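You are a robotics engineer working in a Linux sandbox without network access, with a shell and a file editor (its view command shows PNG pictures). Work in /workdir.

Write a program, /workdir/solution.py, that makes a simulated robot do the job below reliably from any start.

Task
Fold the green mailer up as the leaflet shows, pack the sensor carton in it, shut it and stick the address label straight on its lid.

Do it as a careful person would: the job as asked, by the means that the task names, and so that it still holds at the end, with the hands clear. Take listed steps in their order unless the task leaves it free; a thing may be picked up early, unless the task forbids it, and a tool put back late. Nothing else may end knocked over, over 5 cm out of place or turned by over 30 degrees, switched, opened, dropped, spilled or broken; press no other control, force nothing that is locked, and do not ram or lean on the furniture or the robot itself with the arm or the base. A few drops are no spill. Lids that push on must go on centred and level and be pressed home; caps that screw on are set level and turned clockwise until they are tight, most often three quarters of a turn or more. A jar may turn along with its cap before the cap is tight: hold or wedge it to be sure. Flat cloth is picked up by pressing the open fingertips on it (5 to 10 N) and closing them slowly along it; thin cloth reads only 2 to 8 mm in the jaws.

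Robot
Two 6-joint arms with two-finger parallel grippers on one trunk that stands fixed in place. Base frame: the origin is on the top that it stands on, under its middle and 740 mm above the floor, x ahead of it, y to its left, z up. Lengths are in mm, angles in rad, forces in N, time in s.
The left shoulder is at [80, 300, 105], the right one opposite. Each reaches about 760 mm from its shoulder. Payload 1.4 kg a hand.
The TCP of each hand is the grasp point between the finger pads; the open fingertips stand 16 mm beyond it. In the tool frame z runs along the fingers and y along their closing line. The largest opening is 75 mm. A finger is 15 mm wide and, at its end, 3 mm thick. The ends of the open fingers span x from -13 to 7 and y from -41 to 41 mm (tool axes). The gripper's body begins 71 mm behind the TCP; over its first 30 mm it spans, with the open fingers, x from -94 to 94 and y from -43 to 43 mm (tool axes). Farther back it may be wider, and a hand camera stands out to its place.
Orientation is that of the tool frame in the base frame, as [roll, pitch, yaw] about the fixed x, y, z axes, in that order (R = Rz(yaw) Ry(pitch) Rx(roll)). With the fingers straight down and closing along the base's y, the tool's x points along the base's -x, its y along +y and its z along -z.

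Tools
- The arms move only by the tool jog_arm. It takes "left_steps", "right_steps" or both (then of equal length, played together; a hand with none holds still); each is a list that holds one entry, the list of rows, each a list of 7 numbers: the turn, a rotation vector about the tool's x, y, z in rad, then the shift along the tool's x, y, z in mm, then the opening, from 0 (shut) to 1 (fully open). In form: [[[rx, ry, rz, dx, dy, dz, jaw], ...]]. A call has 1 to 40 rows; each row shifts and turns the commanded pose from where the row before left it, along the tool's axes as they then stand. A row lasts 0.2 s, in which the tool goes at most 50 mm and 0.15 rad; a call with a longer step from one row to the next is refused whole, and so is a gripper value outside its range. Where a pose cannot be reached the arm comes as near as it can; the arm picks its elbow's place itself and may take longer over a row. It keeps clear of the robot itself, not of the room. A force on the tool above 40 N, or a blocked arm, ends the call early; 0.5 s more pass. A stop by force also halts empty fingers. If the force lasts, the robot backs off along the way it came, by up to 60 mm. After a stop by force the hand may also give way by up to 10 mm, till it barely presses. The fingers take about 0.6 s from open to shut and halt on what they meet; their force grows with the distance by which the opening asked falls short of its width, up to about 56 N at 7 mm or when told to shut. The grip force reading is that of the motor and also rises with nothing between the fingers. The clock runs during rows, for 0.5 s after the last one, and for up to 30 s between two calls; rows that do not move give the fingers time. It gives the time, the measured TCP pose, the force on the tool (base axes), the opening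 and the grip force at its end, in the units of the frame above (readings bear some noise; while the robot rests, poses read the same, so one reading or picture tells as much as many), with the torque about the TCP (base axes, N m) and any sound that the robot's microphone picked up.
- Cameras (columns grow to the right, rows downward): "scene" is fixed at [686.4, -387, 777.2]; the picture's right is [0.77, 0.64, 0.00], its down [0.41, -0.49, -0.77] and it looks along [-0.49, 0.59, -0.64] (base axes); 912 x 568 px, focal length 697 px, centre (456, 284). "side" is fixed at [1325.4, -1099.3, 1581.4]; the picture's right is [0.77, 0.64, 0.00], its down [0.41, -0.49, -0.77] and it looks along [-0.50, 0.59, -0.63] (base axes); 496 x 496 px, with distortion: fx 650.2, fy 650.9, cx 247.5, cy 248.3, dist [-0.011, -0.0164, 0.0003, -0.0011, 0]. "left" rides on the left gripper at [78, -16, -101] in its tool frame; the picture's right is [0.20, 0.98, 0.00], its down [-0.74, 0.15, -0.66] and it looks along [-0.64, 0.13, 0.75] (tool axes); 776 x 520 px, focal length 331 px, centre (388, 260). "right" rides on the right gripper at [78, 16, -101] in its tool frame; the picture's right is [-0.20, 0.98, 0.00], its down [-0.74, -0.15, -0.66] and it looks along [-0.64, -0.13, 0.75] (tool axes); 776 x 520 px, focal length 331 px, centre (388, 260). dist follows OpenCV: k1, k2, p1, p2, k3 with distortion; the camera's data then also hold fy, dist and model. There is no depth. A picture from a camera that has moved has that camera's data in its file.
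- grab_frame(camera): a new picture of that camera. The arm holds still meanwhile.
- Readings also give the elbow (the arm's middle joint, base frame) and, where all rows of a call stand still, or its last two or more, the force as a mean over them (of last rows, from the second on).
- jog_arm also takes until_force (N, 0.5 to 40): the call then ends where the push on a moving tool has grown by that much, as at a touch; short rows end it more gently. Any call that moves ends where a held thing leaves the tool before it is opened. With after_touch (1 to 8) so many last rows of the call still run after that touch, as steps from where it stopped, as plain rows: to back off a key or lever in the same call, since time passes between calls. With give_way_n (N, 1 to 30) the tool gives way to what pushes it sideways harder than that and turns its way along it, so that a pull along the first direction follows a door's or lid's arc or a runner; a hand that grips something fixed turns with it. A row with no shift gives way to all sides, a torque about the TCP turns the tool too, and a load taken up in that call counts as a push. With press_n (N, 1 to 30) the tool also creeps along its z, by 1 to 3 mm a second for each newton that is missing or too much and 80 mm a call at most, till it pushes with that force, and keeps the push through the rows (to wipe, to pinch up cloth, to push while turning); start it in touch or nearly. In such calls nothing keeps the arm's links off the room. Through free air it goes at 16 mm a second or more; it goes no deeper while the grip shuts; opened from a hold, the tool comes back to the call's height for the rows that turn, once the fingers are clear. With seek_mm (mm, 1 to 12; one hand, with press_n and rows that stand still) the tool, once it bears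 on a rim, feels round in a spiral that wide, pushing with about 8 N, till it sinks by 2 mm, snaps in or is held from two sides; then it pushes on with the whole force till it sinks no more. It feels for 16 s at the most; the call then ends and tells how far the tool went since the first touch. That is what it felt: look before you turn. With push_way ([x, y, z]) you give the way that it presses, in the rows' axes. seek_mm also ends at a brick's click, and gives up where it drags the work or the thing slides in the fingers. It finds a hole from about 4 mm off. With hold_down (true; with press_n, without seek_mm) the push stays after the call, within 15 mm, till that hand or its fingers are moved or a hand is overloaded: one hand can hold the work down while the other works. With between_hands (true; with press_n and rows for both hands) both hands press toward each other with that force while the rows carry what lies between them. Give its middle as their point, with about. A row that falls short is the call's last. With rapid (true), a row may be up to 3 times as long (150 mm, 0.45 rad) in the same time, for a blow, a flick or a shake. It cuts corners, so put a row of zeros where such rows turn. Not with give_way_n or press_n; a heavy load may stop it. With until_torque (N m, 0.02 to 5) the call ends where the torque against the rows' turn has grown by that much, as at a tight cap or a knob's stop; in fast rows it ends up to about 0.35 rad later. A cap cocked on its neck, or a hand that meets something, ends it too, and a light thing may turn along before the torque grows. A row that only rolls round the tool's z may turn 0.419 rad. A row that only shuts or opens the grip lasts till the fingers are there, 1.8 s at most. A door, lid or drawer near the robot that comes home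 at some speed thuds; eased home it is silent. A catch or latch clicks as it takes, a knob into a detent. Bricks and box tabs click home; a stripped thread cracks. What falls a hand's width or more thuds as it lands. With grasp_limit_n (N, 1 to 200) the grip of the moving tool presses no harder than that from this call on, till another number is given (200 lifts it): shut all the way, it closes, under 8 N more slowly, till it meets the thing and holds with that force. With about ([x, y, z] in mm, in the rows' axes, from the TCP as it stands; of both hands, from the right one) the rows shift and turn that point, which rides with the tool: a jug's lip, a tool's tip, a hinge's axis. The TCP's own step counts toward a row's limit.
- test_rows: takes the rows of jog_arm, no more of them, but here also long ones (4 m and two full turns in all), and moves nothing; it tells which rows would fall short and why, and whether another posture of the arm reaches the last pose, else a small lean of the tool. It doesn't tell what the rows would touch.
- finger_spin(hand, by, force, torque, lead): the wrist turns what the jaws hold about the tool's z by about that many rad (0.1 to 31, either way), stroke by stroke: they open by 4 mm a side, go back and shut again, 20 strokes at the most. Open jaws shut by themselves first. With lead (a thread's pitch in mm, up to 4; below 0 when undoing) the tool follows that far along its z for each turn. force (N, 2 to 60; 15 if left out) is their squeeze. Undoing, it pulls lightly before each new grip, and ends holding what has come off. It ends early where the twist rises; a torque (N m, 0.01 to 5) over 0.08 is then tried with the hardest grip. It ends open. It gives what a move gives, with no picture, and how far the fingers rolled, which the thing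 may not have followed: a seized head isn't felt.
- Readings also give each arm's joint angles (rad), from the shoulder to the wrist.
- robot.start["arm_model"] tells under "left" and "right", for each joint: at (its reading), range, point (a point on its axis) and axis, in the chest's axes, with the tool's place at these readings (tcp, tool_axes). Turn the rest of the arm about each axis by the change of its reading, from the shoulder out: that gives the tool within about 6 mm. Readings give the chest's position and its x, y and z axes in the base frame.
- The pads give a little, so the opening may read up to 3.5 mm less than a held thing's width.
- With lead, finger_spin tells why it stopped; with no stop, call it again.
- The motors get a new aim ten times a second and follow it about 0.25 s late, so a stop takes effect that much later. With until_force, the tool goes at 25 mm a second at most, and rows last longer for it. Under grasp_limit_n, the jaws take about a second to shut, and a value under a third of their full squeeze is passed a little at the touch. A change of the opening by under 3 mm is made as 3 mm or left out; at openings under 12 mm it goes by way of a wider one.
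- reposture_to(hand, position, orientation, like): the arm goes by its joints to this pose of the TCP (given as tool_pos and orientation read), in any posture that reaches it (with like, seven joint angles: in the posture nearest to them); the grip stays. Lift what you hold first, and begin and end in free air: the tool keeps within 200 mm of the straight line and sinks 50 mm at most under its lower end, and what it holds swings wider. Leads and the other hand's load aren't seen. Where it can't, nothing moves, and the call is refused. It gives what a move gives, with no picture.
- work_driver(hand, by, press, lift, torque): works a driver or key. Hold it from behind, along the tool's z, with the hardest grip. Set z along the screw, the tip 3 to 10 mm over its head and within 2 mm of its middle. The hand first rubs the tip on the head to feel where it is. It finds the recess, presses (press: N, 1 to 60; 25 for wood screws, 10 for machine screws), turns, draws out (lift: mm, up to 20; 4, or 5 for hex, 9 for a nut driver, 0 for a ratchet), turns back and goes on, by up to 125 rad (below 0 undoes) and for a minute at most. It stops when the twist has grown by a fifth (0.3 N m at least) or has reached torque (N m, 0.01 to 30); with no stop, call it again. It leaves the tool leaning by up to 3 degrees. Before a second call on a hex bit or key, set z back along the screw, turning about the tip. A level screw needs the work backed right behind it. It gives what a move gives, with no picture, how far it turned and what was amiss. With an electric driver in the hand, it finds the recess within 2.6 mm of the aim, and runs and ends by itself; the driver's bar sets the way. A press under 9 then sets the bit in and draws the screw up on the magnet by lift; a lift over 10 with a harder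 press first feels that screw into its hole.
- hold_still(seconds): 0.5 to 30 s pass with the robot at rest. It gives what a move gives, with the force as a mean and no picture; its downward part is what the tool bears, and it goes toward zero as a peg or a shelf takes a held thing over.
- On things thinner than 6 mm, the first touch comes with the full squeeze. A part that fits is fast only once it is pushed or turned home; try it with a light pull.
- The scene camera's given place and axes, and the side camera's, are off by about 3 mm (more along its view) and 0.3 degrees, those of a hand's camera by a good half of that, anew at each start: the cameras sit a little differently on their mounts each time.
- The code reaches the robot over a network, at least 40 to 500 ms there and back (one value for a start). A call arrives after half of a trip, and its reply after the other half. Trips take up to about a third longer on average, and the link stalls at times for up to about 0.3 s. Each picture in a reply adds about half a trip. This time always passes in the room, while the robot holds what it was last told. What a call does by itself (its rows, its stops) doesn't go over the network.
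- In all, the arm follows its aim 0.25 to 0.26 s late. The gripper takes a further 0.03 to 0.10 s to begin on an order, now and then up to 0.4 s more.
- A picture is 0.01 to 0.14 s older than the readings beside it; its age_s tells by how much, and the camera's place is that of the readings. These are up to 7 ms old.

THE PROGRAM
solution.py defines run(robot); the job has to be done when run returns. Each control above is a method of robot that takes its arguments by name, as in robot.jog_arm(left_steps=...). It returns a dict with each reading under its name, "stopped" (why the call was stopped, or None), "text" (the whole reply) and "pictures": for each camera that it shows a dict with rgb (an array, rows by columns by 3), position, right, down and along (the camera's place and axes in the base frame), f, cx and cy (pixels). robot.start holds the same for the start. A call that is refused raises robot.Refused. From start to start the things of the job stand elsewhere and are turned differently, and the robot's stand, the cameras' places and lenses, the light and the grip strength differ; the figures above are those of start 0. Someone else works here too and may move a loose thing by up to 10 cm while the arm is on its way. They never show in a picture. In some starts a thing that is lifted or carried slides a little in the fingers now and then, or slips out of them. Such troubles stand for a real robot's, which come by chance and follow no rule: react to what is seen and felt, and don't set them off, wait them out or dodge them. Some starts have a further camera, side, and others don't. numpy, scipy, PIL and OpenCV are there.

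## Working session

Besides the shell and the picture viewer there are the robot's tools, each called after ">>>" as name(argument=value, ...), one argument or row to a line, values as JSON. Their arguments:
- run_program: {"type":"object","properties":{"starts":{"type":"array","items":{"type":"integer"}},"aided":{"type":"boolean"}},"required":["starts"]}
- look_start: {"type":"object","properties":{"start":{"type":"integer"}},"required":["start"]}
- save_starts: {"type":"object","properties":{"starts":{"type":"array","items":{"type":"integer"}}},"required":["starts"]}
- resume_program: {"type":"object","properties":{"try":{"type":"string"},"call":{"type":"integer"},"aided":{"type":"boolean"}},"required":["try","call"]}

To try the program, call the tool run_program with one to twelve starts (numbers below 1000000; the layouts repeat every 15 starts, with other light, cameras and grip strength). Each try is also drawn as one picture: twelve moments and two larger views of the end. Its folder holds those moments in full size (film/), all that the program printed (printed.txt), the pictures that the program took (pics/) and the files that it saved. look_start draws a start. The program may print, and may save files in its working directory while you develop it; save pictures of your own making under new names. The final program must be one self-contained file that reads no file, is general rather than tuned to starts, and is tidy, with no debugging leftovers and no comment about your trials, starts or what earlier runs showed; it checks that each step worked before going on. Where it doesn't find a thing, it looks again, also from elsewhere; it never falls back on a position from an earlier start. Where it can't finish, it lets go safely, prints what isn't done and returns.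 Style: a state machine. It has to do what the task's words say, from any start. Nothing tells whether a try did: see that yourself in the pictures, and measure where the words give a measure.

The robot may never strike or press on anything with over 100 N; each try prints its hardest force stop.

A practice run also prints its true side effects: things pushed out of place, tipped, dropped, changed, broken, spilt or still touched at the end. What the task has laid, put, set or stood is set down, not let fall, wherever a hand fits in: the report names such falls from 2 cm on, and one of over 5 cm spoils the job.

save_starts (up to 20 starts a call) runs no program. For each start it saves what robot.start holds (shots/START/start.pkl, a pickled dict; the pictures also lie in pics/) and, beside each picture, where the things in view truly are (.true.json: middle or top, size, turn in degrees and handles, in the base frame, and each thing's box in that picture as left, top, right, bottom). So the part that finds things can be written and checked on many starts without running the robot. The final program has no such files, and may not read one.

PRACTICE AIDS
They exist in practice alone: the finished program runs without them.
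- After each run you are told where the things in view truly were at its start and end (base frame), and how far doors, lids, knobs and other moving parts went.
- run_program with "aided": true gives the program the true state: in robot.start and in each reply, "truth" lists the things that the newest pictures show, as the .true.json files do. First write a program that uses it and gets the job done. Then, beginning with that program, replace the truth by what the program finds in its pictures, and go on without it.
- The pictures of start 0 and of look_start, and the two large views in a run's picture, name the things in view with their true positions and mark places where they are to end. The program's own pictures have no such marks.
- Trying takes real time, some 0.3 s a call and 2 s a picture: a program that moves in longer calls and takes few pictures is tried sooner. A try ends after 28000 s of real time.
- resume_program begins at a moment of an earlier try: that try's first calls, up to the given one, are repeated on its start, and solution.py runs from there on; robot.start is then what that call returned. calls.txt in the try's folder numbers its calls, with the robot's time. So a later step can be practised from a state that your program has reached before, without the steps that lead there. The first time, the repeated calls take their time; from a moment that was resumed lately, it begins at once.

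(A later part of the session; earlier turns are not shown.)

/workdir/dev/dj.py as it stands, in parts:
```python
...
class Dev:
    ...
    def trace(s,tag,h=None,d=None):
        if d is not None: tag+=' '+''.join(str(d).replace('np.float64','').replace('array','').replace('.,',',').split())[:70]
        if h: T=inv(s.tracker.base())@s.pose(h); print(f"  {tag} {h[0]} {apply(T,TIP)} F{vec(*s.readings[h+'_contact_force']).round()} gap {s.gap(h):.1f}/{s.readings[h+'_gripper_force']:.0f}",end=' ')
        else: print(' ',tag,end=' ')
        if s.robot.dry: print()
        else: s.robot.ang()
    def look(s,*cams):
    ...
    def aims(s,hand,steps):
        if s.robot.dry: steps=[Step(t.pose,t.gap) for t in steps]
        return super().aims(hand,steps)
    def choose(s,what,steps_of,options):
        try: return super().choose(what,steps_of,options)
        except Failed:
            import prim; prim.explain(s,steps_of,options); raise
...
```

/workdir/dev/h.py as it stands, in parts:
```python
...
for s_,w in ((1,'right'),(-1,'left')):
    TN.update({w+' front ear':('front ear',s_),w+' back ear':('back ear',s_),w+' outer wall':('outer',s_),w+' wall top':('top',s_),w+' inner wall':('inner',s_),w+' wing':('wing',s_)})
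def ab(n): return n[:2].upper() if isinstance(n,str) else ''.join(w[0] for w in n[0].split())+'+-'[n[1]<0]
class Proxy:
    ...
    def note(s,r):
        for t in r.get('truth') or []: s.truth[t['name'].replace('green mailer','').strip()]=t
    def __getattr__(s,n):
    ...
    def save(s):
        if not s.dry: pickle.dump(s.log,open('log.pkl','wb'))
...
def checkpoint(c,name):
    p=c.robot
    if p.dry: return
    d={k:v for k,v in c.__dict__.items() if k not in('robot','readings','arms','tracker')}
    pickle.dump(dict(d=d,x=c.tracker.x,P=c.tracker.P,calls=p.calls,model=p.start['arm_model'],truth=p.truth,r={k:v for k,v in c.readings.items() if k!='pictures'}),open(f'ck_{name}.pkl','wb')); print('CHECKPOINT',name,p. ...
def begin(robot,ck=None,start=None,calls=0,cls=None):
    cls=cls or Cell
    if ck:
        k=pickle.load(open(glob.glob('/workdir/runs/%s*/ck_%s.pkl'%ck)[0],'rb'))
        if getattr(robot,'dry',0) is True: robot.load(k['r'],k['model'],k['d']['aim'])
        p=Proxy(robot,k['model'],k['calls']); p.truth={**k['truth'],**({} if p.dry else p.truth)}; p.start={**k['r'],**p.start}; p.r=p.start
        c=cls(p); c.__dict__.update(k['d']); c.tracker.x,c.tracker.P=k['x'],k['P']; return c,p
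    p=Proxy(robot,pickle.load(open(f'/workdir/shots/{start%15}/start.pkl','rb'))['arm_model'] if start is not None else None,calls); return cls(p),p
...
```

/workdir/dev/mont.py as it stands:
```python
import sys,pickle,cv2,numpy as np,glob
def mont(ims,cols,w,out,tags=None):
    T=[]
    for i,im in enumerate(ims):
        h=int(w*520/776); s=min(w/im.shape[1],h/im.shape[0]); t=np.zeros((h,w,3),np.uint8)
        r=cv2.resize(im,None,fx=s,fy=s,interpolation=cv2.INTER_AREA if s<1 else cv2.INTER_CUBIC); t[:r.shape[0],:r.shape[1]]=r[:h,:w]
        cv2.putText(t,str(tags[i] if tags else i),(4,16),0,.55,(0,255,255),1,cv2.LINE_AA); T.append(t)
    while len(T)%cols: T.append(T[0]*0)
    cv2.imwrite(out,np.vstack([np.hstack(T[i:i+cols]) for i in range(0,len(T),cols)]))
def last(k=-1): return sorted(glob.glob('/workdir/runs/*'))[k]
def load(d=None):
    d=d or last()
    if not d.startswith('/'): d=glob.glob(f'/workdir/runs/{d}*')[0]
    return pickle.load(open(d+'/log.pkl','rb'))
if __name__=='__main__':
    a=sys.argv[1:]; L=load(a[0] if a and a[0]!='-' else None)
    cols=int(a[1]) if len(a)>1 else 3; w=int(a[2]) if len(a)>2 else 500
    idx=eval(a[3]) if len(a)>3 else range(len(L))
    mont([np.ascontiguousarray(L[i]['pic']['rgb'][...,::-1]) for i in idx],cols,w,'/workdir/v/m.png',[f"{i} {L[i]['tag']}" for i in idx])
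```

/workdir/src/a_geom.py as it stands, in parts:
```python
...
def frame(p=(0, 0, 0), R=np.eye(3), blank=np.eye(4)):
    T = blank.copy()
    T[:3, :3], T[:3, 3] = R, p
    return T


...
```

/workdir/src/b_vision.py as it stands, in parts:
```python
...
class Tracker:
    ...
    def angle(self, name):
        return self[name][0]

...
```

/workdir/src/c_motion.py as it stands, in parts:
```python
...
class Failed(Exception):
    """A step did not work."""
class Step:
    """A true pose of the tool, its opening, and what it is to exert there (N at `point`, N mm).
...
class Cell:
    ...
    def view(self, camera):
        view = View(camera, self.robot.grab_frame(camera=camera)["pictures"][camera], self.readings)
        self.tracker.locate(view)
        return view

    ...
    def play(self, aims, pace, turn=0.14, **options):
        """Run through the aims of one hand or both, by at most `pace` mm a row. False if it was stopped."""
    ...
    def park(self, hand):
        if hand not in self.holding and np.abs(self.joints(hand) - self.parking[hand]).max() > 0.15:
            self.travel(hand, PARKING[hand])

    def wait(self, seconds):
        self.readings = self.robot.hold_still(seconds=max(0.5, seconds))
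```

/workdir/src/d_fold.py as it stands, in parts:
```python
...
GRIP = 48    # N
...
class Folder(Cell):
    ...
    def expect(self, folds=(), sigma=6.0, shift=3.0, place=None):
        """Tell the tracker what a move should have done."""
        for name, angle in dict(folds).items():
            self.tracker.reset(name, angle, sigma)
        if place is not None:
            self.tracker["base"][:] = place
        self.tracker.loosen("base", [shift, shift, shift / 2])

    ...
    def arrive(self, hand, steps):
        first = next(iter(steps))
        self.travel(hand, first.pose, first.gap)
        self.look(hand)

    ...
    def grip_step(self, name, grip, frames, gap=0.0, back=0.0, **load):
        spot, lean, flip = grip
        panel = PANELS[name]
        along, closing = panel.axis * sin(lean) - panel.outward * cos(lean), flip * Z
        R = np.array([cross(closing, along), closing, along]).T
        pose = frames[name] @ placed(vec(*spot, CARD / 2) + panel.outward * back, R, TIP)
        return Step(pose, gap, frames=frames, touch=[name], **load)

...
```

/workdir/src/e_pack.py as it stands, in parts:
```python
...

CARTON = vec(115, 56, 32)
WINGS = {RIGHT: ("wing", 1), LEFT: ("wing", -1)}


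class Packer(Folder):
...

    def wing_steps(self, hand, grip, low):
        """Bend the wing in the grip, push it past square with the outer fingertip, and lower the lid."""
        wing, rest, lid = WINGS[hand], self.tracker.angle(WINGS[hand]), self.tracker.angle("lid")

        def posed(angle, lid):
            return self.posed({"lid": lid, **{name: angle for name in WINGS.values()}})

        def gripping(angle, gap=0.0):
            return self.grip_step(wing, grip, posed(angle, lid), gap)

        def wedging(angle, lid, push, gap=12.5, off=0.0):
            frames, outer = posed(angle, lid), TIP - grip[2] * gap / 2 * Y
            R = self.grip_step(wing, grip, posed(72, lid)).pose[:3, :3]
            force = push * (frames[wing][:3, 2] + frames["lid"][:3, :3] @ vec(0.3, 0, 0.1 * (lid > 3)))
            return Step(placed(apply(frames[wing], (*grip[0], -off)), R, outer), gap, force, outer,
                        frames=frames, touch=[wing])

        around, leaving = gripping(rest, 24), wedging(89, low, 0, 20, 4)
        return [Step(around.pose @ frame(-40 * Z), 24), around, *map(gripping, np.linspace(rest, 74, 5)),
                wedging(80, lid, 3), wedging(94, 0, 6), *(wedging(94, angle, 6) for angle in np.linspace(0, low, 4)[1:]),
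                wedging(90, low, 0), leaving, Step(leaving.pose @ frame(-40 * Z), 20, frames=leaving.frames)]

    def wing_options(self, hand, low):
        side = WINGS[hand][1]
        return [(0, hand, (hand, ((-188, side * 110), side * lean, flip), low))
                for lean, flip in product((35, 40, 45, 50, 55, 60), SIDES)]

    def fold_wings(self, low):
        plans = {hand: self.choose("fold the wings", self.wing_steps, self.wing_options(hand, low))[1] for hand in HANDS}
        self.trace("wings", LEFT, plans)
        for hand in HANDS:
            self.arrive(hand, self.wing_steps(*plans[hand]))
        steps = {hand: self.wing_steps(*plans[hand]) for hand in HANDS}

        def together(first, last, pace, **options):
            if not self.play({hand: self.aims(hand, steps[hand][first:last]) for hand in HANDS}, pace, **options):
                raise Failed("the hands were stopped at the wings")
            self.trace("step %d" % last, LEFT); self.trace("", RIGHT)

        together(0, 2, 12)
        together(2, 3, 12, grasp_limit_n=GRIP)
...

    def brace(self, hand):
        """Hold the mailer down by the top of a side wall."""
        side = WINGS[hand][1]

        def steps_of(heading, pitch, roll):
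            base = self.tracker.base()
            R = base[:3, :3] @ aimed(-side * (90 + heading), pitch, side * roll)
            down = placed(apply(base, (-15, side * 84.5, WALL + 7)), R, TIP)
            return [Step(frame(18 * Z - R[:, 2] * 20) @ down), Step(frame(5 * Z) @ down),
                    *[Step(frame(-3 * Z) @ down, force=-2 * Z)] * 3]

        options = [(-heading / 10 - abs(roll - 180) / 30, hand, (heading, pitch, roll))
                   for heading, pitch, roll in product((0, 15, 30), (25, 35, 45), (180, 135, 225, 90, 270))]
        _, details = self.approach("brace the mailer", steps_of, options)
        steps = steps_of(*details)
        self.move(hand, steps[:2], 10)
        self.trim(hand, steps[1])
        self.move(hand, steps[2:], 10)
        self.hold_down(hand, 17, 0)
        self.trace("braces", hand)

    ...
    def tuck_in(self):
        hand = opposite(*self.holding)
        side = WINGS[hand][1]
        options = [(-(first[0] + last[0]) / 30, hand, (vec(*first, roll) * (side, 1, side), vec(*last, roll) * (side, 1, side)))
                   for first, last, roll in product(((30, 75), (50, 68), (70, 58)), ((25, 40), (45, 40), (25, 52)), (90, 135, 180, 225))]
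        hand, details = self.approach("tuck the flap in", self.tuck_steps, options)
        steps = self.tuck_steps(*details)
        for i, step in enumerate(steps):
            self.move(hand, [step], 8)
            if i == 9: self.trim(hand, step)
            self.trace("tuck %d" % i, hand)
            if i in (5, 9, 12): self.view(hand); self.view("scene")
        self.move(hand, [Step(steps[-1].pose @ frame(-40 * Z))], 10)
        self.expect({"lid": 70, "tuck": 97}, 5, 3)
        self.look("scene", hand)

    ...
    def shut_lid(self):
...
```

View /workdir/start0/pics/000_scene.png

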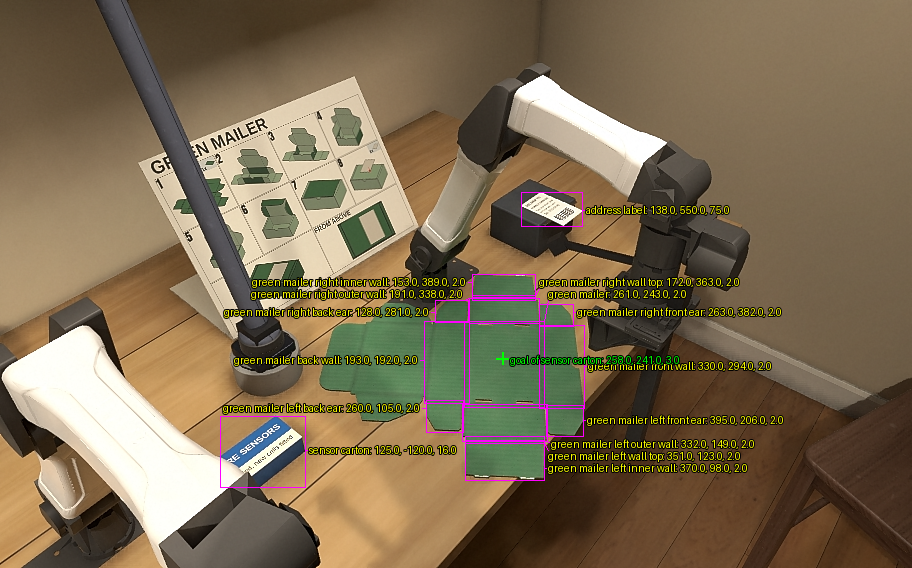

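View /workdir/v/leaf.png

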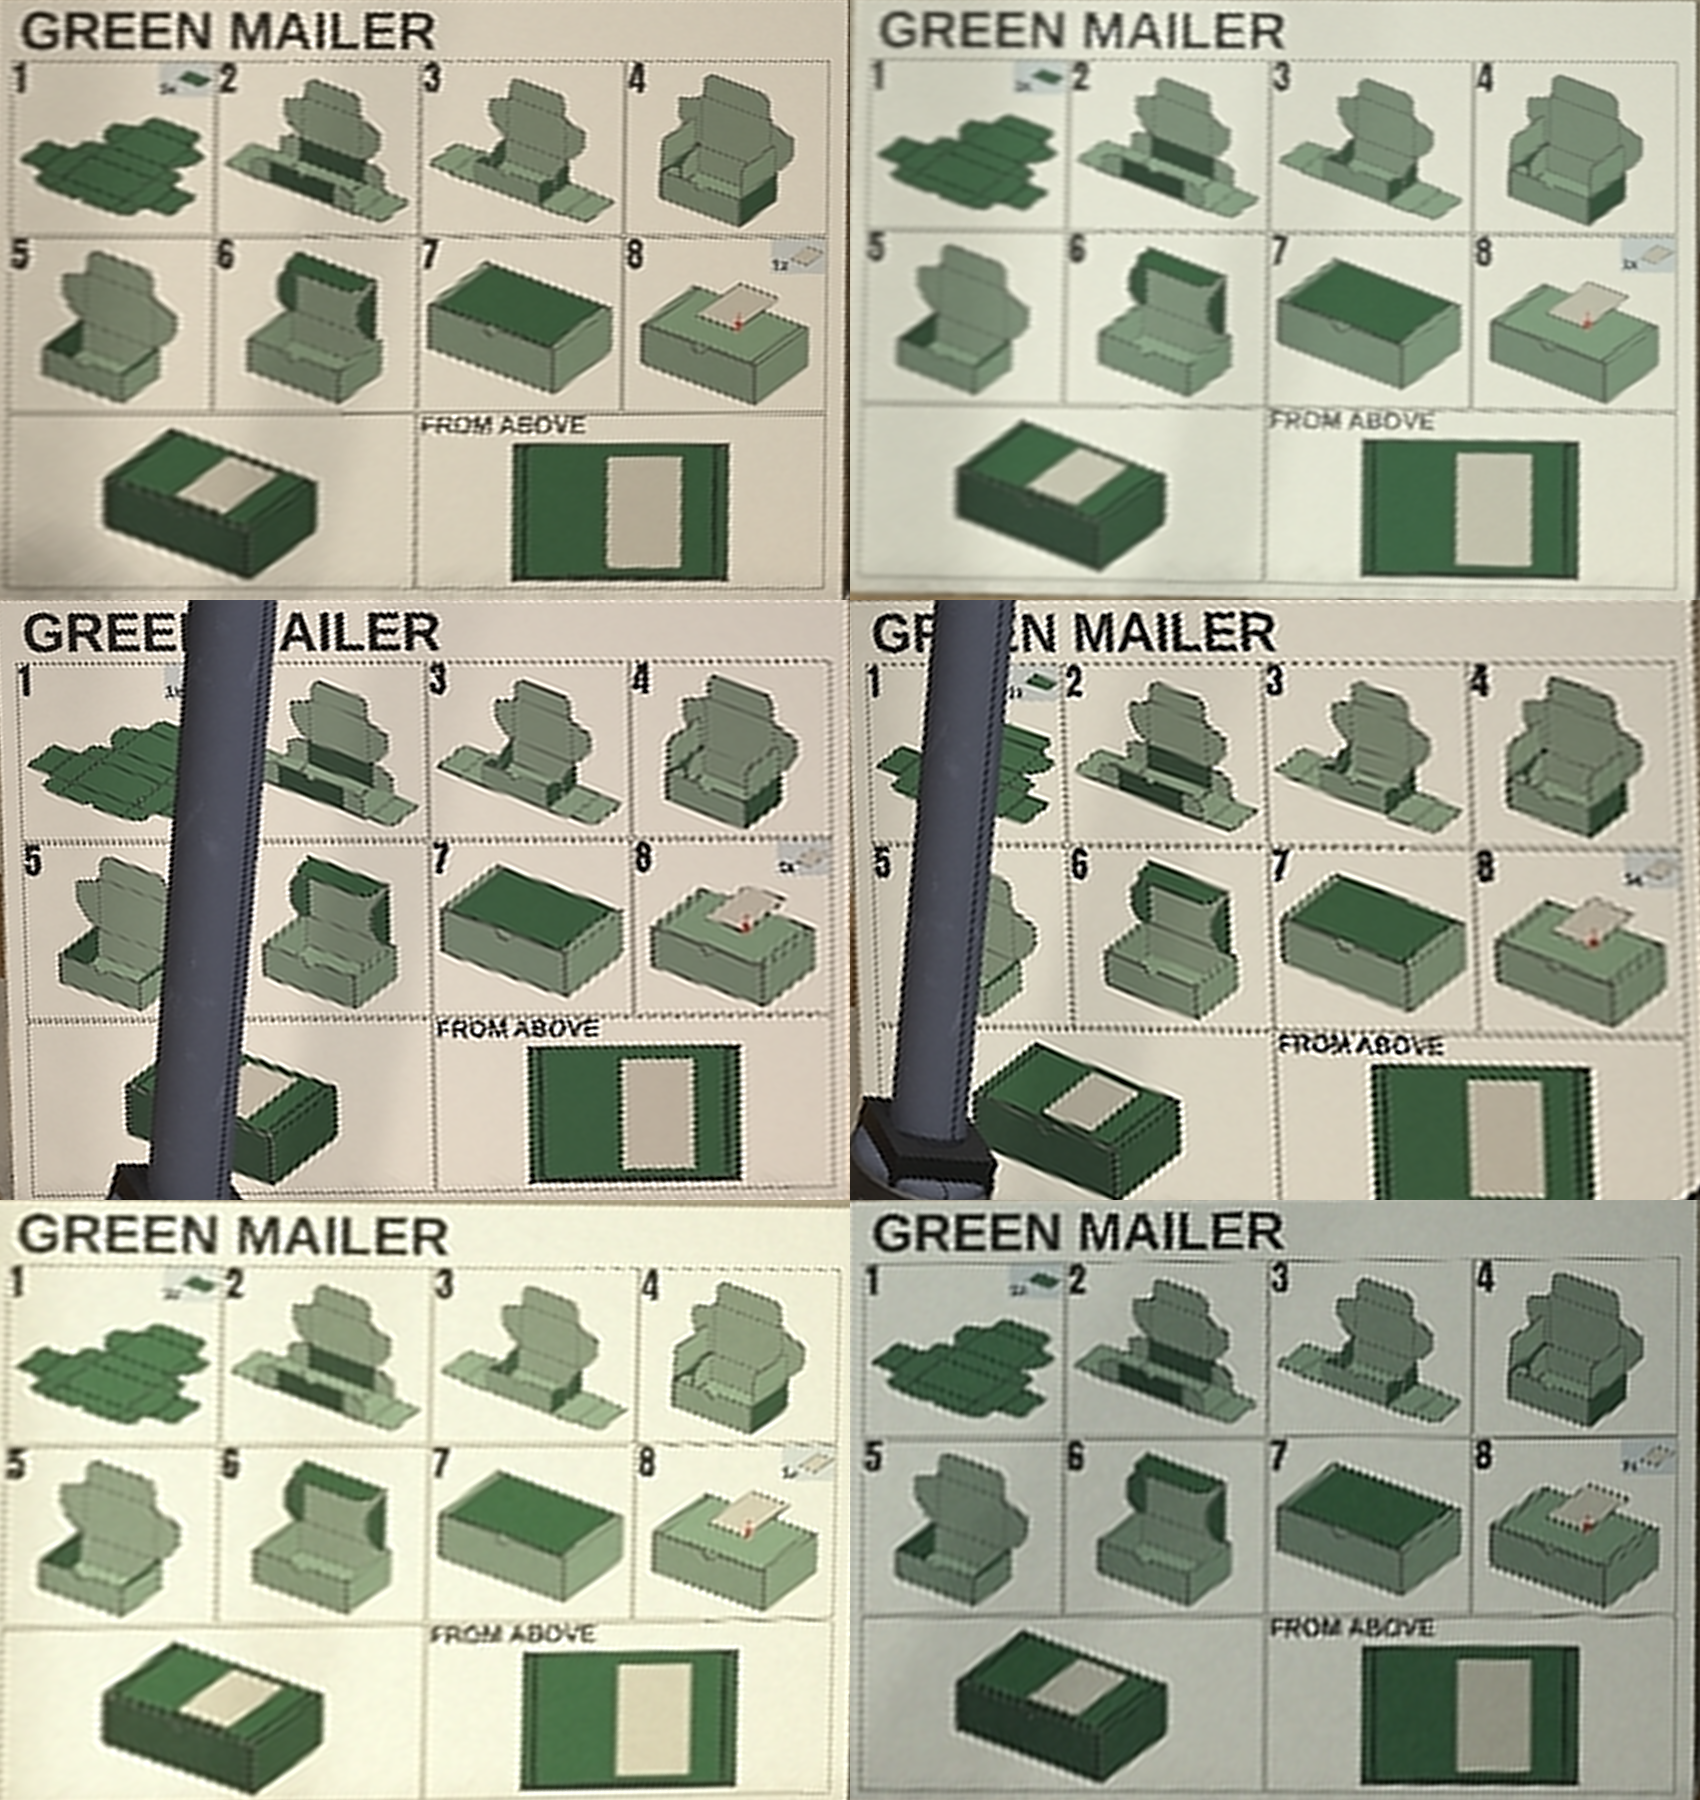

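View /workdir/runs/033_start1/film.png

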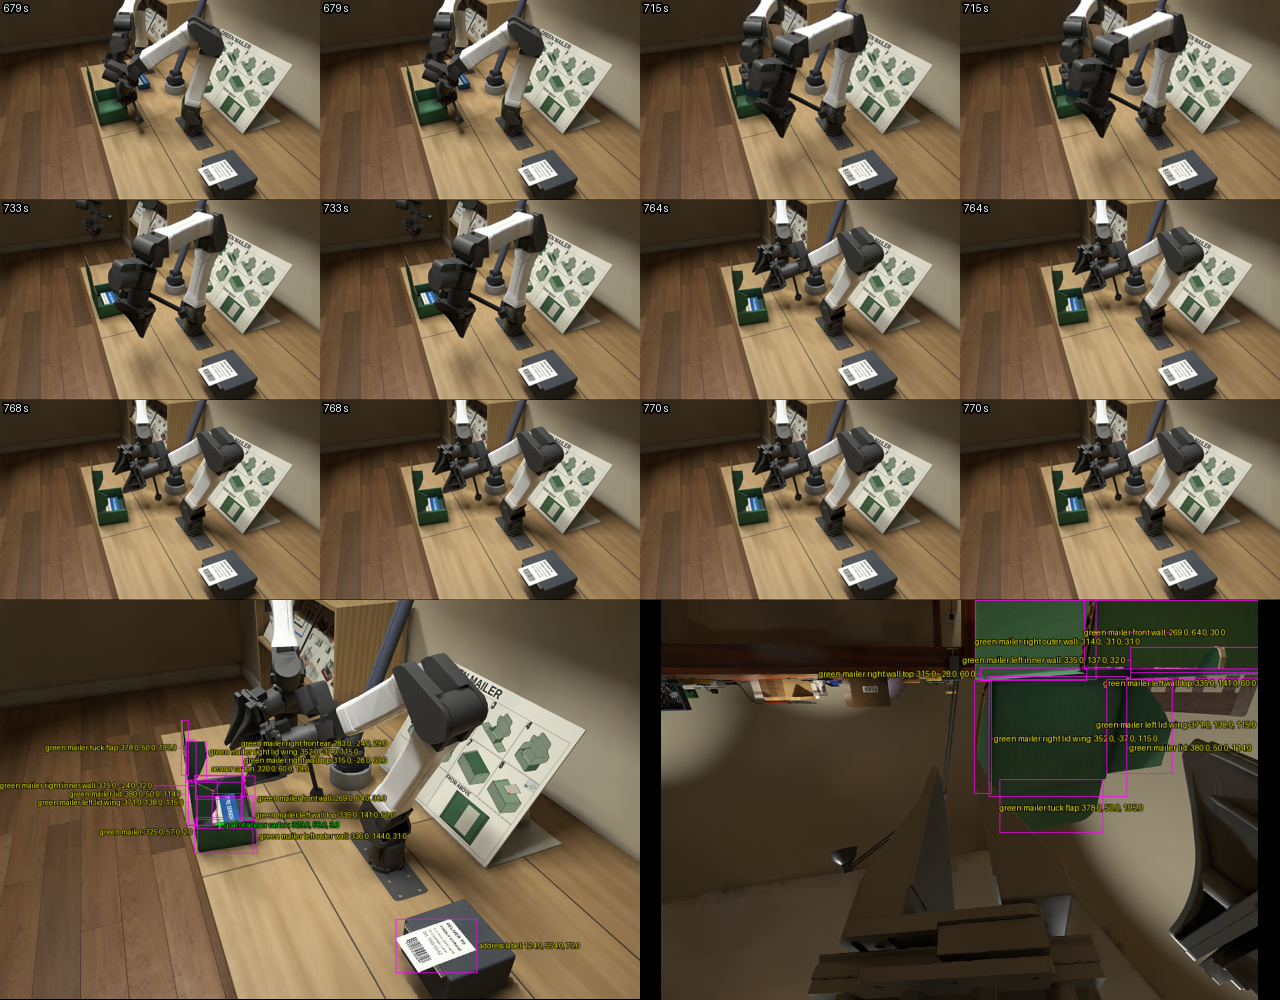

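```bash
cd /workdir; sed -i "s/w+' wing':('wing',s_)/w+' lid wing':('wing',s_)/" dev/h.py; tail -14 runs/031*/printed.txt | cut -c1-260; tail -5 runs/031*/calls.txt | cut -c1-400; python3 - <<'E'
import sys; sys.path.insert(0,'dev')
from h import *
import mont
for r in ('031','032','033'):
    L=mont.load(r)
    for i,l in enumerate(L):
        print(r,i,l['cam'],l['call'],{t['name'].replace('green mailer ',''):t.get('now') for t in l['truth'] if 'wing' in t['name'] or t['name'].endswith('lid') or 'tuck' in t['name']})
print([t for t in L[-1]['truth'] if 'wing' in t['name']])
E
```

```text
    c.brace(LEFT); checkpoint(c,'braced'); c.tuck_in(); c.trace('tucked'); checkpoint(c,'tucked')
                                           ~~~~~~~~~^^
  File "/workdir/src/e_pack.py", line 132, in tuck_in
    hand, details = self.approach("tuck the flap in", self.tuck_steps, options)
                    ~~~~~~~~~~~~~^^^^^^^^^^^^^^^^^^^^^^^^^^^^^^^^^^^^^^^^^^^^^^
  File "/workdir/src/d_fold.py", line 70, in approach
    hand, details = self.choose(what, steps_of, options)
                    ~~~~~~~~~~~^^^^^^^^^^^^^^^^^^^^^^^^^
  File "/workdir/dev/dj.py", line 27, in choose
    try: return super().choose(what,steps_of,options)
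                ~~~~~~~~~~~~~~^^^^^^^^^^^^^^^^^^^^^^^
  File "/workdir/src/c_motion.py", line 193, in choose
    raise Failed("found no room to " + what)
c_motion.Failed: found no room to tuck the flap in
321 782.7 s jog_arm
322 784.0 s jog_arm
323 785.3 s jog_arm
324 787.7 s jog_arm
325 791.8 s jog_arm
031 0 scene 280 {'lid': 0.2, 'left lid wing': 1.3, 'right lid wing': 0.5, 'tuck flap': -0.9}
031 1 left 281 {'lid': 0.2, 'left lid wing': 1.3, 'right lid wing': 0.5, 'tuck flap': -0.9}
031 2 right 284 {'lid': 0.2, 'left lid wing': 1.3, 'right lid wing': 0.5, 'tuck flap': -0.9}
031 3 right 289 {'lid': 0.2, 'left lid wing': 1.3, 'right lid wing': 0.5, 'tuck flap': -0.9}
031 4 scene 292 {'lid': -0.3, 'left lid wing': 1.3, 'right lid wing': 0.5, 'tuck flap': -0.9}
031 5 right 293 {'lid': -0.3, 'left lid wing': 1.3, 'right lid wing': 0.5, 'tuck flap': -0.9}
031 6 scene 295 {'lid': -0.3, 'left lid wing': 1.3, 'right lid wing': 0.5, 'tuck flap': -0.9}
031 7 left 297 {'lid': -0.3, 'left lid wing': 1.3, 'right lid wing': 0.5, 'tuck flap': -0.9}
031 8 right 299 {'lid': -0.3, 'left lid wing': 1.3, 'right lid wing': 0.5, 'tuck flap': -0.9}
031 9 left 303 {'lid': -0.7, 'left lid wing': 83.2, 'right lid wing': 83.2, 'tuck flap': -0.9}
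031 10 right 304 {'lid': -0.7, 'left lid wing': 83.2, 'right lid wing': 83.2, 'tuck flap': -0.9}
031 11 left 306 {'lid': 3.5, 'left lid wing': 90.8, 'right lid wing': 87.8, 'tuck flap': -0.9}
031 12 right 307 {'lid': 3.5, 'left lid wing': 90.8, 'right lid wing': 87.8, 'tuck flap': -0.9}
031 13 scene 311 {'lid': -0.2, 'left lid wing': 75.6, 'right lid wing': 72.6, 'tuck flap': -0.9}
031 14 left 312 {'lid': -0.2, 'left lid wing': 75.6, 'right lid wing': 72.6, 'tuck flap': -0.9}
031 15 right 313 {'lid': -0.2, 'left lid wing': 75.6, 'right lid wing': 72.6, 'tuck flap': -0.9}
031 16 scene 314 {'lid': -0.2, 'left lid wing': 75.7, 'right lid wing': 72.6, 'tuck flap': -0.9}
031 17 left 315 {'lid': -0.2, 'left lid wing': 75.7, 'right lid wing': 72.6, 'tuck flap': -0.9}
031 18 right 316 {'lid': -0.2, 'left lid wing': 75.8, 'right lid wing': 72.6, 'tuck flap': -0.9}
031 19 left 319 {'lid': -0.8, 'left lid wing': 51.7, 'right lid wing': 80.9, 'tuck flap': -0.9}
031 20 left 320 {'lid': -0.8, 'left lid wing': 51.7, 'right lid wing': 80.9, 'tuck flap': -0.9}
032 0 scene 280 {'lid': 0.2, 'left lid wing': 1.3, 'right lid wing': 0.5, 'tuck flap': -0.9}
032 1 left 281 {'lid': 0.2, 'left lid wing': 1.3, 'right lid wing': 0.5, 'tuck flap': -0.9}
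032 2 right 284 {'lid': 0.2, 'left lid wing': 1.3, 'right lid wing': 0.5, 'tuck flap': -0.9}
032 3 right 290 {'lid': 0.2, 'left lid wing': 1.3, 'right lid wing': 0.5, 'tuck flap': -0.9}
032 4 scene 293 {'lid': 0.2, 'left lid wing': 1.3, 'right lid wing': 0.5, 'tuck flap': -0.9}
032 5 right 294 {'lid': 0.2, 'left lid wing': 1.3, 'right lid wing': 0.5, 'tuck flap': -0.9}
032 6 scene 296 {'lid': 0.2, 'left lid wing': 1.3, 'right lid wing': 0.5, 'tuck flap': -0.9}
032 7 left 298 {'lid': 0.2, 'left lid wing': 1.3, 'right lid wing': 0.5, 'tuck flap': -0.9}
032 8 right 300 {'lid': 0.2, 'left lid wing': 1.3, 'right lid wing': 0.5, 'tuck flap': -0.9}
032 9 left 309 {'lid': -1.3, 'left lid wing': 117.3, 'right lid wing': 96.1, 'tuck flap': -0.9}
032 10 right 310 {'lid': -1.3, 'left lid wing': 117.3, 'right lid wing': 96.0, 'tuck flap': -0.9}
032 11 left 312 {'lid': 1.3, 'left lid wing': 69.1, 'right lid wing': 57.4, 'tuck flap': -0.9}
032 12 right 313 {'lid': 1.3, 'left lid wing': 69.1, 'right lid wing': 57.4, 'tuck flap': -0.9}
032 13 scene 317 {'lid': 1.3, 'left lid wing': 69.1, 'right lid wing': 57.4, 'tuck flap': -0.9}
032 14 left 318 {'lid': 1.3, 'left lid wing': 69.1, 'right lid wing': 57.4, 'tuck flap': -0.9}
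032 15 right 319 {'lid': 1.3, 'left lid wing': 69.1, 'right lid wing': 57.4, 'tuck flap': -0.9}
032 16 scene 320 {'lid': 1.3, 'left lid wing': 69.1, 'right lid wing': 57.4, 'tuck flap': -0.9}
032 17 left 321 {'lid': 1.3, 'left lid wing': 69.1, 'right lid wing': 57.4, 'tuck flap': -0.9}
032 18 right 322 {'lid': 1.3, 'left lid wing': 69.1, 'right lid wing': 57.4, 'tuck flap': -0.9}
032 19 left 325 {'lid': 1.3, 'left lid wing': 69.1, 'right lid wing': 57.4, 'tuck flap': -0.9}
032 20 right 331 {'lid': 1.3, 'left lid wing': 69.0, 'right lid wing': 57.3, 'tuck flap': -0.9}
032 21 right 338 {'lid': 21.4, 'left lid wing': 74.9, 'right lid wing': 55.1, 'tuck flap': 15.9}
032 22 scene 339 {'lid': 21.6, 'left lid wing': 75.4, 'right lid wing': 54.9, 'tuck flap': 15.6}
032 23 right 346 {'lid': 28.2, 'left lid wing': 81.7, 'right lid wing': 50.8, 'tuck flap': 47.9}
032 24 scene 347 {'lid': 28.3, 'left lid wing': 81.8, 'right lid wing': 50.6, 'tuck flap': 47.9}
032 25 right 351 {'lid': 28.3, 'left lid wing': 81.8, 'right lid wing': 49.6, 'tuck flap': 49.1}
032 26 scene 352 {'lid': 28.3, 'left lid wing': 81.8, 'right lid wing': 49.4, 'tuck flap': 49.1}
032 27 scene 354 {'lid': 28.8, 'left lid wing': 82.5, 'right lid wing': 46.9, 'tuck flap': 41.1}
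032 28 right 355 {'lid': 28.9, 'left lid wing': 82.8, 'right lid wing': 46.0, 'tuck flap': 40.9}
032 29 scene 356 {'lid': 28.9, 'left lid wing': 83.2, 'right lid wing': 45.0, 'tuck flap': 40.6}
032 30 right 357 {'lid': 29.0, 'left lid wing': 83.5, 'right lid wing': 44.2, 'tuck flap': 40.6}
032 31 left 362 {'lid': 30.8, 'left lid wing': 85.2, 'right lid wing': 14.1, 'tuck flap': 26.2}
032 32 left 363 {'lid': 30.8, 'left lid wing': 85.2, 'right lid wing': 14.1, 'tuck flap': 26.2}
032 33 scene 368 {'lid': 33.0, 'left lid wing': 85.7, 'right lid wing': 14.1, 'tuck flap': 26.4}
032 34 left 369 {'lid': 33.0, 'left lid wing': 85.7, 'right lid wing': 14.1, 'tuck flap': 26.4}
032 35 scene 370 {'lid': 33.0, 'left lid wing': 85.7, 'right lid wing': 14.1, 'tuck flap': 26.4}
032 36 left 371 {'lid': 33.0, 'left lid wing': 85.7, 'right lid wing': 14.1, 'tuck flap': 26.4}
032 37 scene 374 {'lid': 33.0, 'left lid wing': 85.7, 'right lid wing': 14.1, 'tuck flap': 26.4}
033 0 left 298 {'lid': 0.2, 'left lid wing': 1.3, 'right lid wing': 0.5, 'tuck flap': -0.9}
033 1 right 300 {'lid': 0.2, 'left lid wing': 1.3, 'right lid wing': 0.5, 'tuck flap': -0.9}
033 2 left 305 {'lid': 1.1, 'left lid wing': 122.2, 'right lid wing': 105.2, 'tuck flap': -0.9}
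033 3 right 306 {'lid': 0.4, 'left lid wing': 88.6, 'right lid wing': 84.1, 'tuck flap': -0.9}
033 4 left 308 {'lid': 1.2, 'left lid wing': 63.3, 'right lid wing': 52.9, 'tuck flap': -0.9}
033 5 right 309 {'lid': 1.2, 'left lid wing': 63.3, 'right lid wing': 52.9, 'tuck flap': -0.9}
033 6 scene 313 {'lid': 1.2, 'left lid wing': 63.3, 'right lid wing': 52.9, 'tuck flap': -0.9}
033 7 left 314 {'lid': 1.2, 'left lid wing': 63.3, 'right lid wing': 52.9, 'tuck flap': -0.9}
033 8 right 315 {'lid': 1.2, 'left lid wing': 63.3, 'right lid wing': 52.9, 'tuck flap': -0.9}
033 9 scene 316 {'lid': 1.2, 'left lid wing': 63.3, 'right lid wing': 52.9, 'tuck flap': -0.9}
033 10 left 317 {'lid': 1.2, 'left lid wing': 63.3, 'right lid wing': 52.9, 'tuck flap': -0.9}
033 11 right 318 {'lid': 1.2, 'left lid wing': 63.3, 'right lid wing': 52.9, 'tuck flap': -0.9}
[{'name': 'green mailer left lid wing', 'centre': [371.0, 138.0, 115.0], 'handles': [[355.0, 149.0, 126.0]], 'moves': 'turns', 'axis': [-0.02, 0.0, 1.0], 'pivot': [389.0, 126.0, 113.0], 'now': 63.3, 'shut_open': [90.0, 0.0]}, {'name': 'green mailer right lid wing', 'centre': [352.0, -37.0, 115.0], 'handles': [[335.0, -47.0, 126.0]], 'moves': 'turns', 'axis': [0.02, 0.0, -1.0], 'pivot': [370.0, -27.0, 113.0], 'now': 52.9, 'shut_open': [90.0, 0.0]}]
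```

```bash
cd /workdir; python3 - <<'E'
import re
s=open('src/e_pack.py').read()
a=s.index('    def wing_steps'); b=s.index('    def brace')
s=s[:a]+'''    def wing_steps(self, hand, grip, low):
        """Bend the wing nearly square in the grip, and lower the lid by it."""
        wing, rest, lid = WINGS[hand], self.tracker.angle(WINGS[hand]), self.tracker.angle("lid")

        def gripping(angle, lid, gap=0.0, push=0.0):
            frames = self.posed({"lid": lid, **{name: angle for name in WINGS.values()}})
            return self.grip_step(wing, grip, frames, gap, force=-push * Z)

        around, leaving = gripping(rest, lid, 24), gripping(SQUARE, low, 14)
        return [Step(around.pose @ frame(-40 * Z), 24), around,
                *(gripping(angle, lid) for angle in np.linspace(rest, SQUARE, 5)),
                *(gripping(SQUARE, angle, push=1.5) for angle in np.linspace(lid, low, 5)[1:]),
                leaving, Step(leaving.pose @ frame(-40 * Z), 14, frames=leaving.frames)]

    def wing_options(self, hand, low):
        side = WINGS[hand][1]
        return [(0, hand, (hand, ((-188, side * 106), side * lean, flip), low))
                for lean, flip in product((35, 40, 45, 50, 55, 60), SIDES)]

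    def fold_wings(self, low):
        plans = {hand: self.choose("fold the wings", self.wing_steps, self.wing_options(hand, low))[1] for hand in HANDS}
        self.trace("wings", LEFT, plans)
        for hand in HANDS:
            self.arrive(hand, self.wing_steps(*plans[hand]))
        steps = {hand: self.wing_steps(*plans[hand]) for hand in HANDS}

        def together(first, last, pace, **options):
            if not self.play({hand: self.aims(hand, steps[hand][first:last]) for hand in HANDS}, pace, **options):
                raise Failed("the hands were stopped at the wings")
            self.view("scene"); self.trace("step %d" % last, LEFT); self.trace("", RIGHT)

        together(0, 2, 12)
        together(2, 3, 12, grasp_limit_n=GRIP)
        together(3, 7, 12)
        together(7, 11, 6)
        self.view(LEFT); self.view(RIGHT)
        self.wait(3)
        together(11, 12, 8)
        together(12, 13, 12)
        self.expect({"lid": low - 4, **{name: 88 for name in WINGS.values()}}, 5, 4)
        self.look("scene", *HANDS)

'''+s[b:]
s=s.replace('CARTON = vec(115, 56, 32)\n','CARTON = vec(115, 56, 32)\nSQUARE = 86  # degrees: the two wrists leave no room to bend both wings farther\n')
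open('src/e_pack.py','w').write(s)
E
cd dev; python3 dry.py 032 2>&1 | tail -32 | cut -c1-200
```

```text
  step 7 l [-30.6 -79.  133.5] F[ 0. -1.  0.] gap 2.4/46 
   r [-30.6  79.1 133.5] F[-0.  1.  1.] gap 2.4/10 
  step 11 l [  6.4 -79.  104.9] F[ 0. -1.  0.] gap 2.4/46 
   r [  6.2  79.1 104.9] F[-0.  1.  1.] gap 2.4/10 
  step 12 l [  6.4 -79.  104.9] F[ 0. -1.  0.] gap 14.0/46 
   r [  6.2  79.1 104.9] F[-0.  1.  1.] gap 14.0/10 
  step 13 l [ 45.5 -81.  112.9] F[ 0. -1.  0.] gap 14.0/46 
   r [ 45.4  81.  112.9] F[-0.  1.  1.] gap 14.0/10 
  wings 
  brace the mailer (0,25,225) l [ -15.  -102.6   91.4] F[ 0. -1.  0.] gap 2.4/46 
  braces l [  -3.7 -116.8   -3.8] F[ 0. -1.  0.] gap 2.4/46 
  tuck the flap in (([70,58,135.]),([25,40,135.])) r [ -1.7  15.  212.7] F[-0.  1.  1.] gap 2.4/10 
  tuck 0 r [ -1.7  15.  212.7] F[-0.  1.  1.] gap 2.4/10 
  tuck 1 r [ -7.1   0.1 187.3] F[-0.  1.  1.] gap 2.4/10 
  tuck 2 r [  5.8   0.1 185.7] F[-0.  1.  1.] gap 2.4/10 
  tuck 3 r [ 20.5   0.1 177.1] F[-0.  1.  1.] gap 2.4/10 
  tuck 4 r [ 31.    0.1 167.7] F[-0.  1.  1.] gap 2.4/10 
  tuck 5 r [ 39.4   0.1 155.7] F[-0.  1.  1.] gap 2.4/10 
  tuck 6 r [ 44.5   0.1 141.8] F[-0.  1.  1.] gap 2.4/10 
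  tuck 7 r [ 45.6   0.1 127.5] F[-0.  1.  1.] gap 2.4/10 
  tuck 8 r [ 43.4   0.1 115.1] F[-0.  1.  1.] gap 2.4/10 
  tuck 9 r [ 37.9   0.1 104.8] F[-0.  1.  1.] gap 2.4/10 
  tuck 10 r [43.   0.1 91. ] F[-0.  1.  1.] gap 2.4/10 
  tuck 11 r [46.6  0.1 78.5] F[-0.  1.  1.] gap 2.4/10 
  tuck 12 r [49.2  0.1 69.4] F[-0.  1.  1.] gap 2.4/10 
  tucked 
  shut the lid (0,70,-180) l [  9.9   0.1 119.5] F[ 0. -1.  0.] gap 2.4/46 
  down l [31.9  0.1 63.1] F[ 0. -1.  0.] gap 2.4/46 
  pressed l [ 45.2 -13.1  37.7] F[ 0. -1.  0.] gap 2.4/46 
  shut 
  end 
dry ok, robot s 85.0 cpu 4.2
```

>>> resume_program(
  try="032_start1",
  call=296,
  aided=true,
)

```text
start 1: the program ran to its end; ended at 771 s after 25 calls; force stops 0; side effects: post box right dust is still touched; post box left dust is still touched; picture: runs/034_start1/film.png
truly, at the start (base frame, mm): green mailer middle [199.0, 242.0, 2.0], turned 103.0 degrees; sensor carton middle [136.0, -116.0, 16.0], turned 91.0 degrees; green mailer inside top [195.0, 241.0, 3.0], turned 103.0 degrees; address label middle [124.0, 554.0, 75.0], turned 91.0 degrees; green mailer front wall middle [282.0, 262.0, 2.0], turned to 0.0 degrees (shut 90.0, open 0.0); green mailer right front ear middle [256.0, 368.0, 2.0], turned to -0.0 degrees (shut 90.0, open 0.0); green mailer left front ear middle [307.0, 154.0, 2.0], turned to -0.0 degrees (shut 90.0, open 0.0); green mailer right outer wall middle [172.0, 356.0, 2.0], turned to -0.0 degrees (shut 90.0, open 0.0); green mailer left outer wall middle [226.0, 127.0, 2.0], turned to -0.0 degrees (shut 90.0, open 0.0); green mailer right wall top middle [164.0, 388.0, 2.0], turned to 0.0 degrees (shut 90.0, open 0.0); green mailer left wall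 top middle [234.0, 96.0, 2.0], turned to 0.0 degrees (shut 90.0, open 0.0); green mailer right inner wall middle [157.0, 418.0, 2.0], turned to 0.0 degrees (shut 90.0, open 0.0); green mailer left inner wall middle [241.0, 65.0, 2.0], turned to 0.0 degrees (shut 90.0, open 0.0); green mailer back wall middle [116.0, 222.0, 2.0], turned to -0.0 degrees (shut 90.0, open 0.0); green mailer right back ear middle [92.0, 329.0, 2.0], turned to 0.0 degrees (shut 90.0, open 0.0); green mailer left back ear middle [143.0, 115.0, 2.0], turned to 0.0 degrees (shut 90.0, open 0.0)
truly, at the end (base frame, mm): green mailer middle [289.0, 3.0, 2.0], turned -89.0 degrees; sensor carton middle [281.0, 7.0, 19.0], turned 91.0 degrees; green mailer inside top [293.0, 3.0, 3.0], turned -89.0 degrees; address label middle [124.0, 554.0, 75.0], turned 91.0 degrees; green mailer left lid wing middle [303.0, 86.0, 105.0], turned to 75.5 degrees (shut 90.0, open 0.0); green mailer right lid wing middle [308.0, -79.0, 105.0], turned to 75.6 degrees (shut 90.0, open 0.0); green mailer left wall top middle [287.0, 88.0, 60.0], turned to 78.3 degrees (shut 90.0, open 0.0); green mailer right wall top middle [291.0, -82.0, 60.0], turned to 80.0 degrees (shut 90.0, open 0.0); green mailer left inner wall middle [287.0, 84.0, 32.0], turned to 100.8 degrees (shut 90.0, open 0.0); green mailer left outer wall middle [287.0, 91.0, 31.0], turned to 89.6 degrees (shut 90.0, open 0.0); green mailer right inner wall middle [291.0, -79.0, 32.0], turned to 99.2 degrees (shut 90.0, open 0.0); green mailer right outer wall middle [291.0, -86.0, 31.0], turned to 89.6 degrees (shut 90.0, open 0.0); green mailer lid middle [325.0, 4.0, 111.0], turned to 19.1 degrees (shut 90.0, open 0.0); green mailer tuck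 flap middle [298.0, 3.0, 186.0], turned to -0.9 degrees (shut 90.0, open 0.0); green mailer front wall middle [232.0, 1.0, 30.0], turned to 89.4 degrees (shut 90.0, open 0.0); green mailer back wall middle [345.0, 4.0, 31.0], turned to 91.3 degrees (shut 90.0, open 0.0)
truly, parts that move: green mailer front wall turns from 90 (shut) to 0 (open) degrees: 0 at the start, 0 to 89.4 on the way, 89.4 at the end; green mailer right front ear turns from 90 (shut) to 0 (open) degrees: -0 at the start, -0 to 89.5 on the way, 89.5 at the end; green mailer left front ear turns from 90 (shut) to 0 (open) degrees: -0 at the start, -0 to 89.5 on the way, 89.5 at the end; green mailer right outer wall turns from 90 (shut) to 0 (open) degrees: -0 at the start, -0 to 89.6 on the way, 89.6 at the end; green mailer left outer wall turns from 90 (shut) to 0 (open) degrees: -0 at the start, -0 to 89.6 on the way, 89.6 at the end; green mailer right wall top turns from 90 (shut) to 0 (open) degrees: 0 at the start, 0 to 80 on the way, 80 at the end; green mailer left wall top turns from 90 (shut) to 0 (open) degrees: 0 at the start, 0 to 78.5 on the way, 78.3 at the end; green mailer right inner wall turns from 90 (shut) to 0 (open) degrees: 0 at the start, 0 to 99.3 on the way, 99.2 at the end
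  wings {'left':('left',((-188,-106),-45,-1),35),'right':('right',((-188,106), l [  24.7 -402.5  144.2] F[-0.  0.  0.] gap 0.0/45  | [ 328.    5. -179.] 0 c296
   look 0 l [49 53] err [-2.4 -2.4 -0.2]
   look 1 r [68 73] err [-1.6 -1.5 -0.1]
  step 2 l [ -58.4 -106.3  131.6] F[0. 1. 1.] gap 23.9/0  | [ 328.    5. -179.] 0 c302
   r [-57.6 105.4 137.3] F[-1.  0.  0.] gap 23.9/0  | [ 328.    5. -179.] 0 c302
  step 3 l [ -58.3 -106.2  131.6] F[0. 0. 2.] gap 1.9/59 w-=3 | [ 327.    6. -180.] 0 c304
   r [-57.7 105.8 134.4] F[ 1. -1.  1.] gap 1.9/59 w-=3 | [ 327.    6. -180.] 0 c304
  step 7 l [-31.8 -82.2 132.6] F[1. 0. 0.] gap 1.9/59 w-=87 w+=84 | [ 327.    5. -180.] 0 c306
   r [-29.2  80.4 135.3] F[-0. -1. -0.] gap 1.9/59 w-=87 w+=84 | [ 327.    5. -180.] 0 c306
  step 11 l [  3.7 -80.5 104.2] F[ 0. -0.  1.] gap 1.9/59 LI=32 w-=86 w+=86 | [ 331.    4. -179.] 0 c308
   r [  6.3  80.8 107. ] F[-1. -3.  4.] gap 1.9/59 LI=32 w-=86 w+=86 | [ 331.    4. -179.] 0 c308
  step 12 l [  5.3 -82.9 103.4] F[-0.  0.  1.] gap 13.9/0 LI=23 w-=79 w+=78 | [ 330.    5. -179.] 0 c313
   r [  6.6  82.5 105.1] F[ 0. -1.  0.] gap 13.9/0 LI=23 w-=79 w+=78 | [ 330.    5. -179.] 0 c313
  step 13 l [ 42.9 -84.9 108.6] F[ 0.  1. -1.] gap 13.9/0 LI=19 w-=75 w+=75 | [ 289.    3. -179.] 0 c315
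   r [ 44.6  85.9 108.8] F[ 1. -1.  0.] gap 13.9/0 LI=19 w-=75 w+=75 | [ 289.    3. -179.] 0 c315
   look 10 slr [  0 214] err [37.4  0.5 -0.1] BA-3 LI+12 w-+13 w++12
   ADOPT
  wings LI=19 w-=76 w+=76 | [ 289.    3. -179.] 0 c321
CHECKPOINT wings 321
```

```bash
cd /workdir/dev; cat > exp.py <<'E'
from dj import *
from d_fold import *
CK=('034_start1','wings')
def run(robot):
    c,p=begin(robot,ck=CK,cls=J)
    try: go(c,p)
    finally: p.save()
def go(c,p):
    t=c.tracker
    c.brace(LEFT); checkpoint(c,'braced'); c.tuck_in(); c.trace('tucked'); checkpoint(c,'tucked')
    if t.angle('tuck')<85 or t.angle('lid')<55: return
    c.shut_lid(); c.trace('shut'); c.park(LEFT); c.park(RIGHT); c.wait(20); c.look('scene'); c.trace('end'); checkpoint(c,'shut')
E
python3 - <<'E'
s=open('/workdir/src/e_pack.py').read()
s=s.replace('''            self.trace("tuck %d" % i, hand)
            if i in (5, 9, 12): self.view(hand); self.view("scene")''','''            self.view(hand if i in (5, 9, 12) else "scene")
            self.trace("tuck %d" % i, hand)''')
open('/workdir/src/e_pack.py','w').write(s)
E
python3 dry.py 034 2>&1 | tail -22 | cut -c1-200
```

```text
    ~~~~~~~^^^^^^
  File "/workdir/src/e_pack.py", line 103, in brace
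    _, details = self.approach("brace the mailer", steps_of, options)
                 ~~~~~~~~~~~~~^^^^^^^^^^^^^^^^^^^^^^^^^^^^^^^^^^^^^^^
  File "/workdir/src/d_fold.py", line 71, in approach
    self.park(opposite(hand))
    ~~~~~~~~~^^^^^^^^^^^^^^^^
  File "/workdir/src/c_motion.py", line 291, in park
    self.travel(hand, PARKING[hand])
    ~~~~~~~~~~~^^^^^^^^^^^^^^^^^^^^^
  File "/workdir/src/c_motion.py", line 281, in travel
    way = [start] + obstacles.route(start, goal, max(gap, self.gap(hand)))
                    ~~~~~~~~~~~~~~~^^^^^^^^^^^^^^^^^^^^^^^^^^^^^^^^^^^^^^^
  File "/workdir/src/c_motion.py", line 118, in route
    return self.route(start, goal, gap, wanted / 2.2)
           ~~~~~~~~~~^^^^^^^^^^^^^^^^^^^^^^^^^^^^^^^^
  File "/workdir/src/c_motion.py", line 118, in route
    return self.route(start, goal, gap, wanted / 2.2)
           ~~~~~~~~~~^^^^^^^^^^^^^^^^^^^^^^^^^^^^^^^^
  File "/workdir/src/c_motion.py", line 119, in route
    raise Failed("found no free way for the %s arm" % self.hand)
c_motion.Failed: found no free way for the right arm
```

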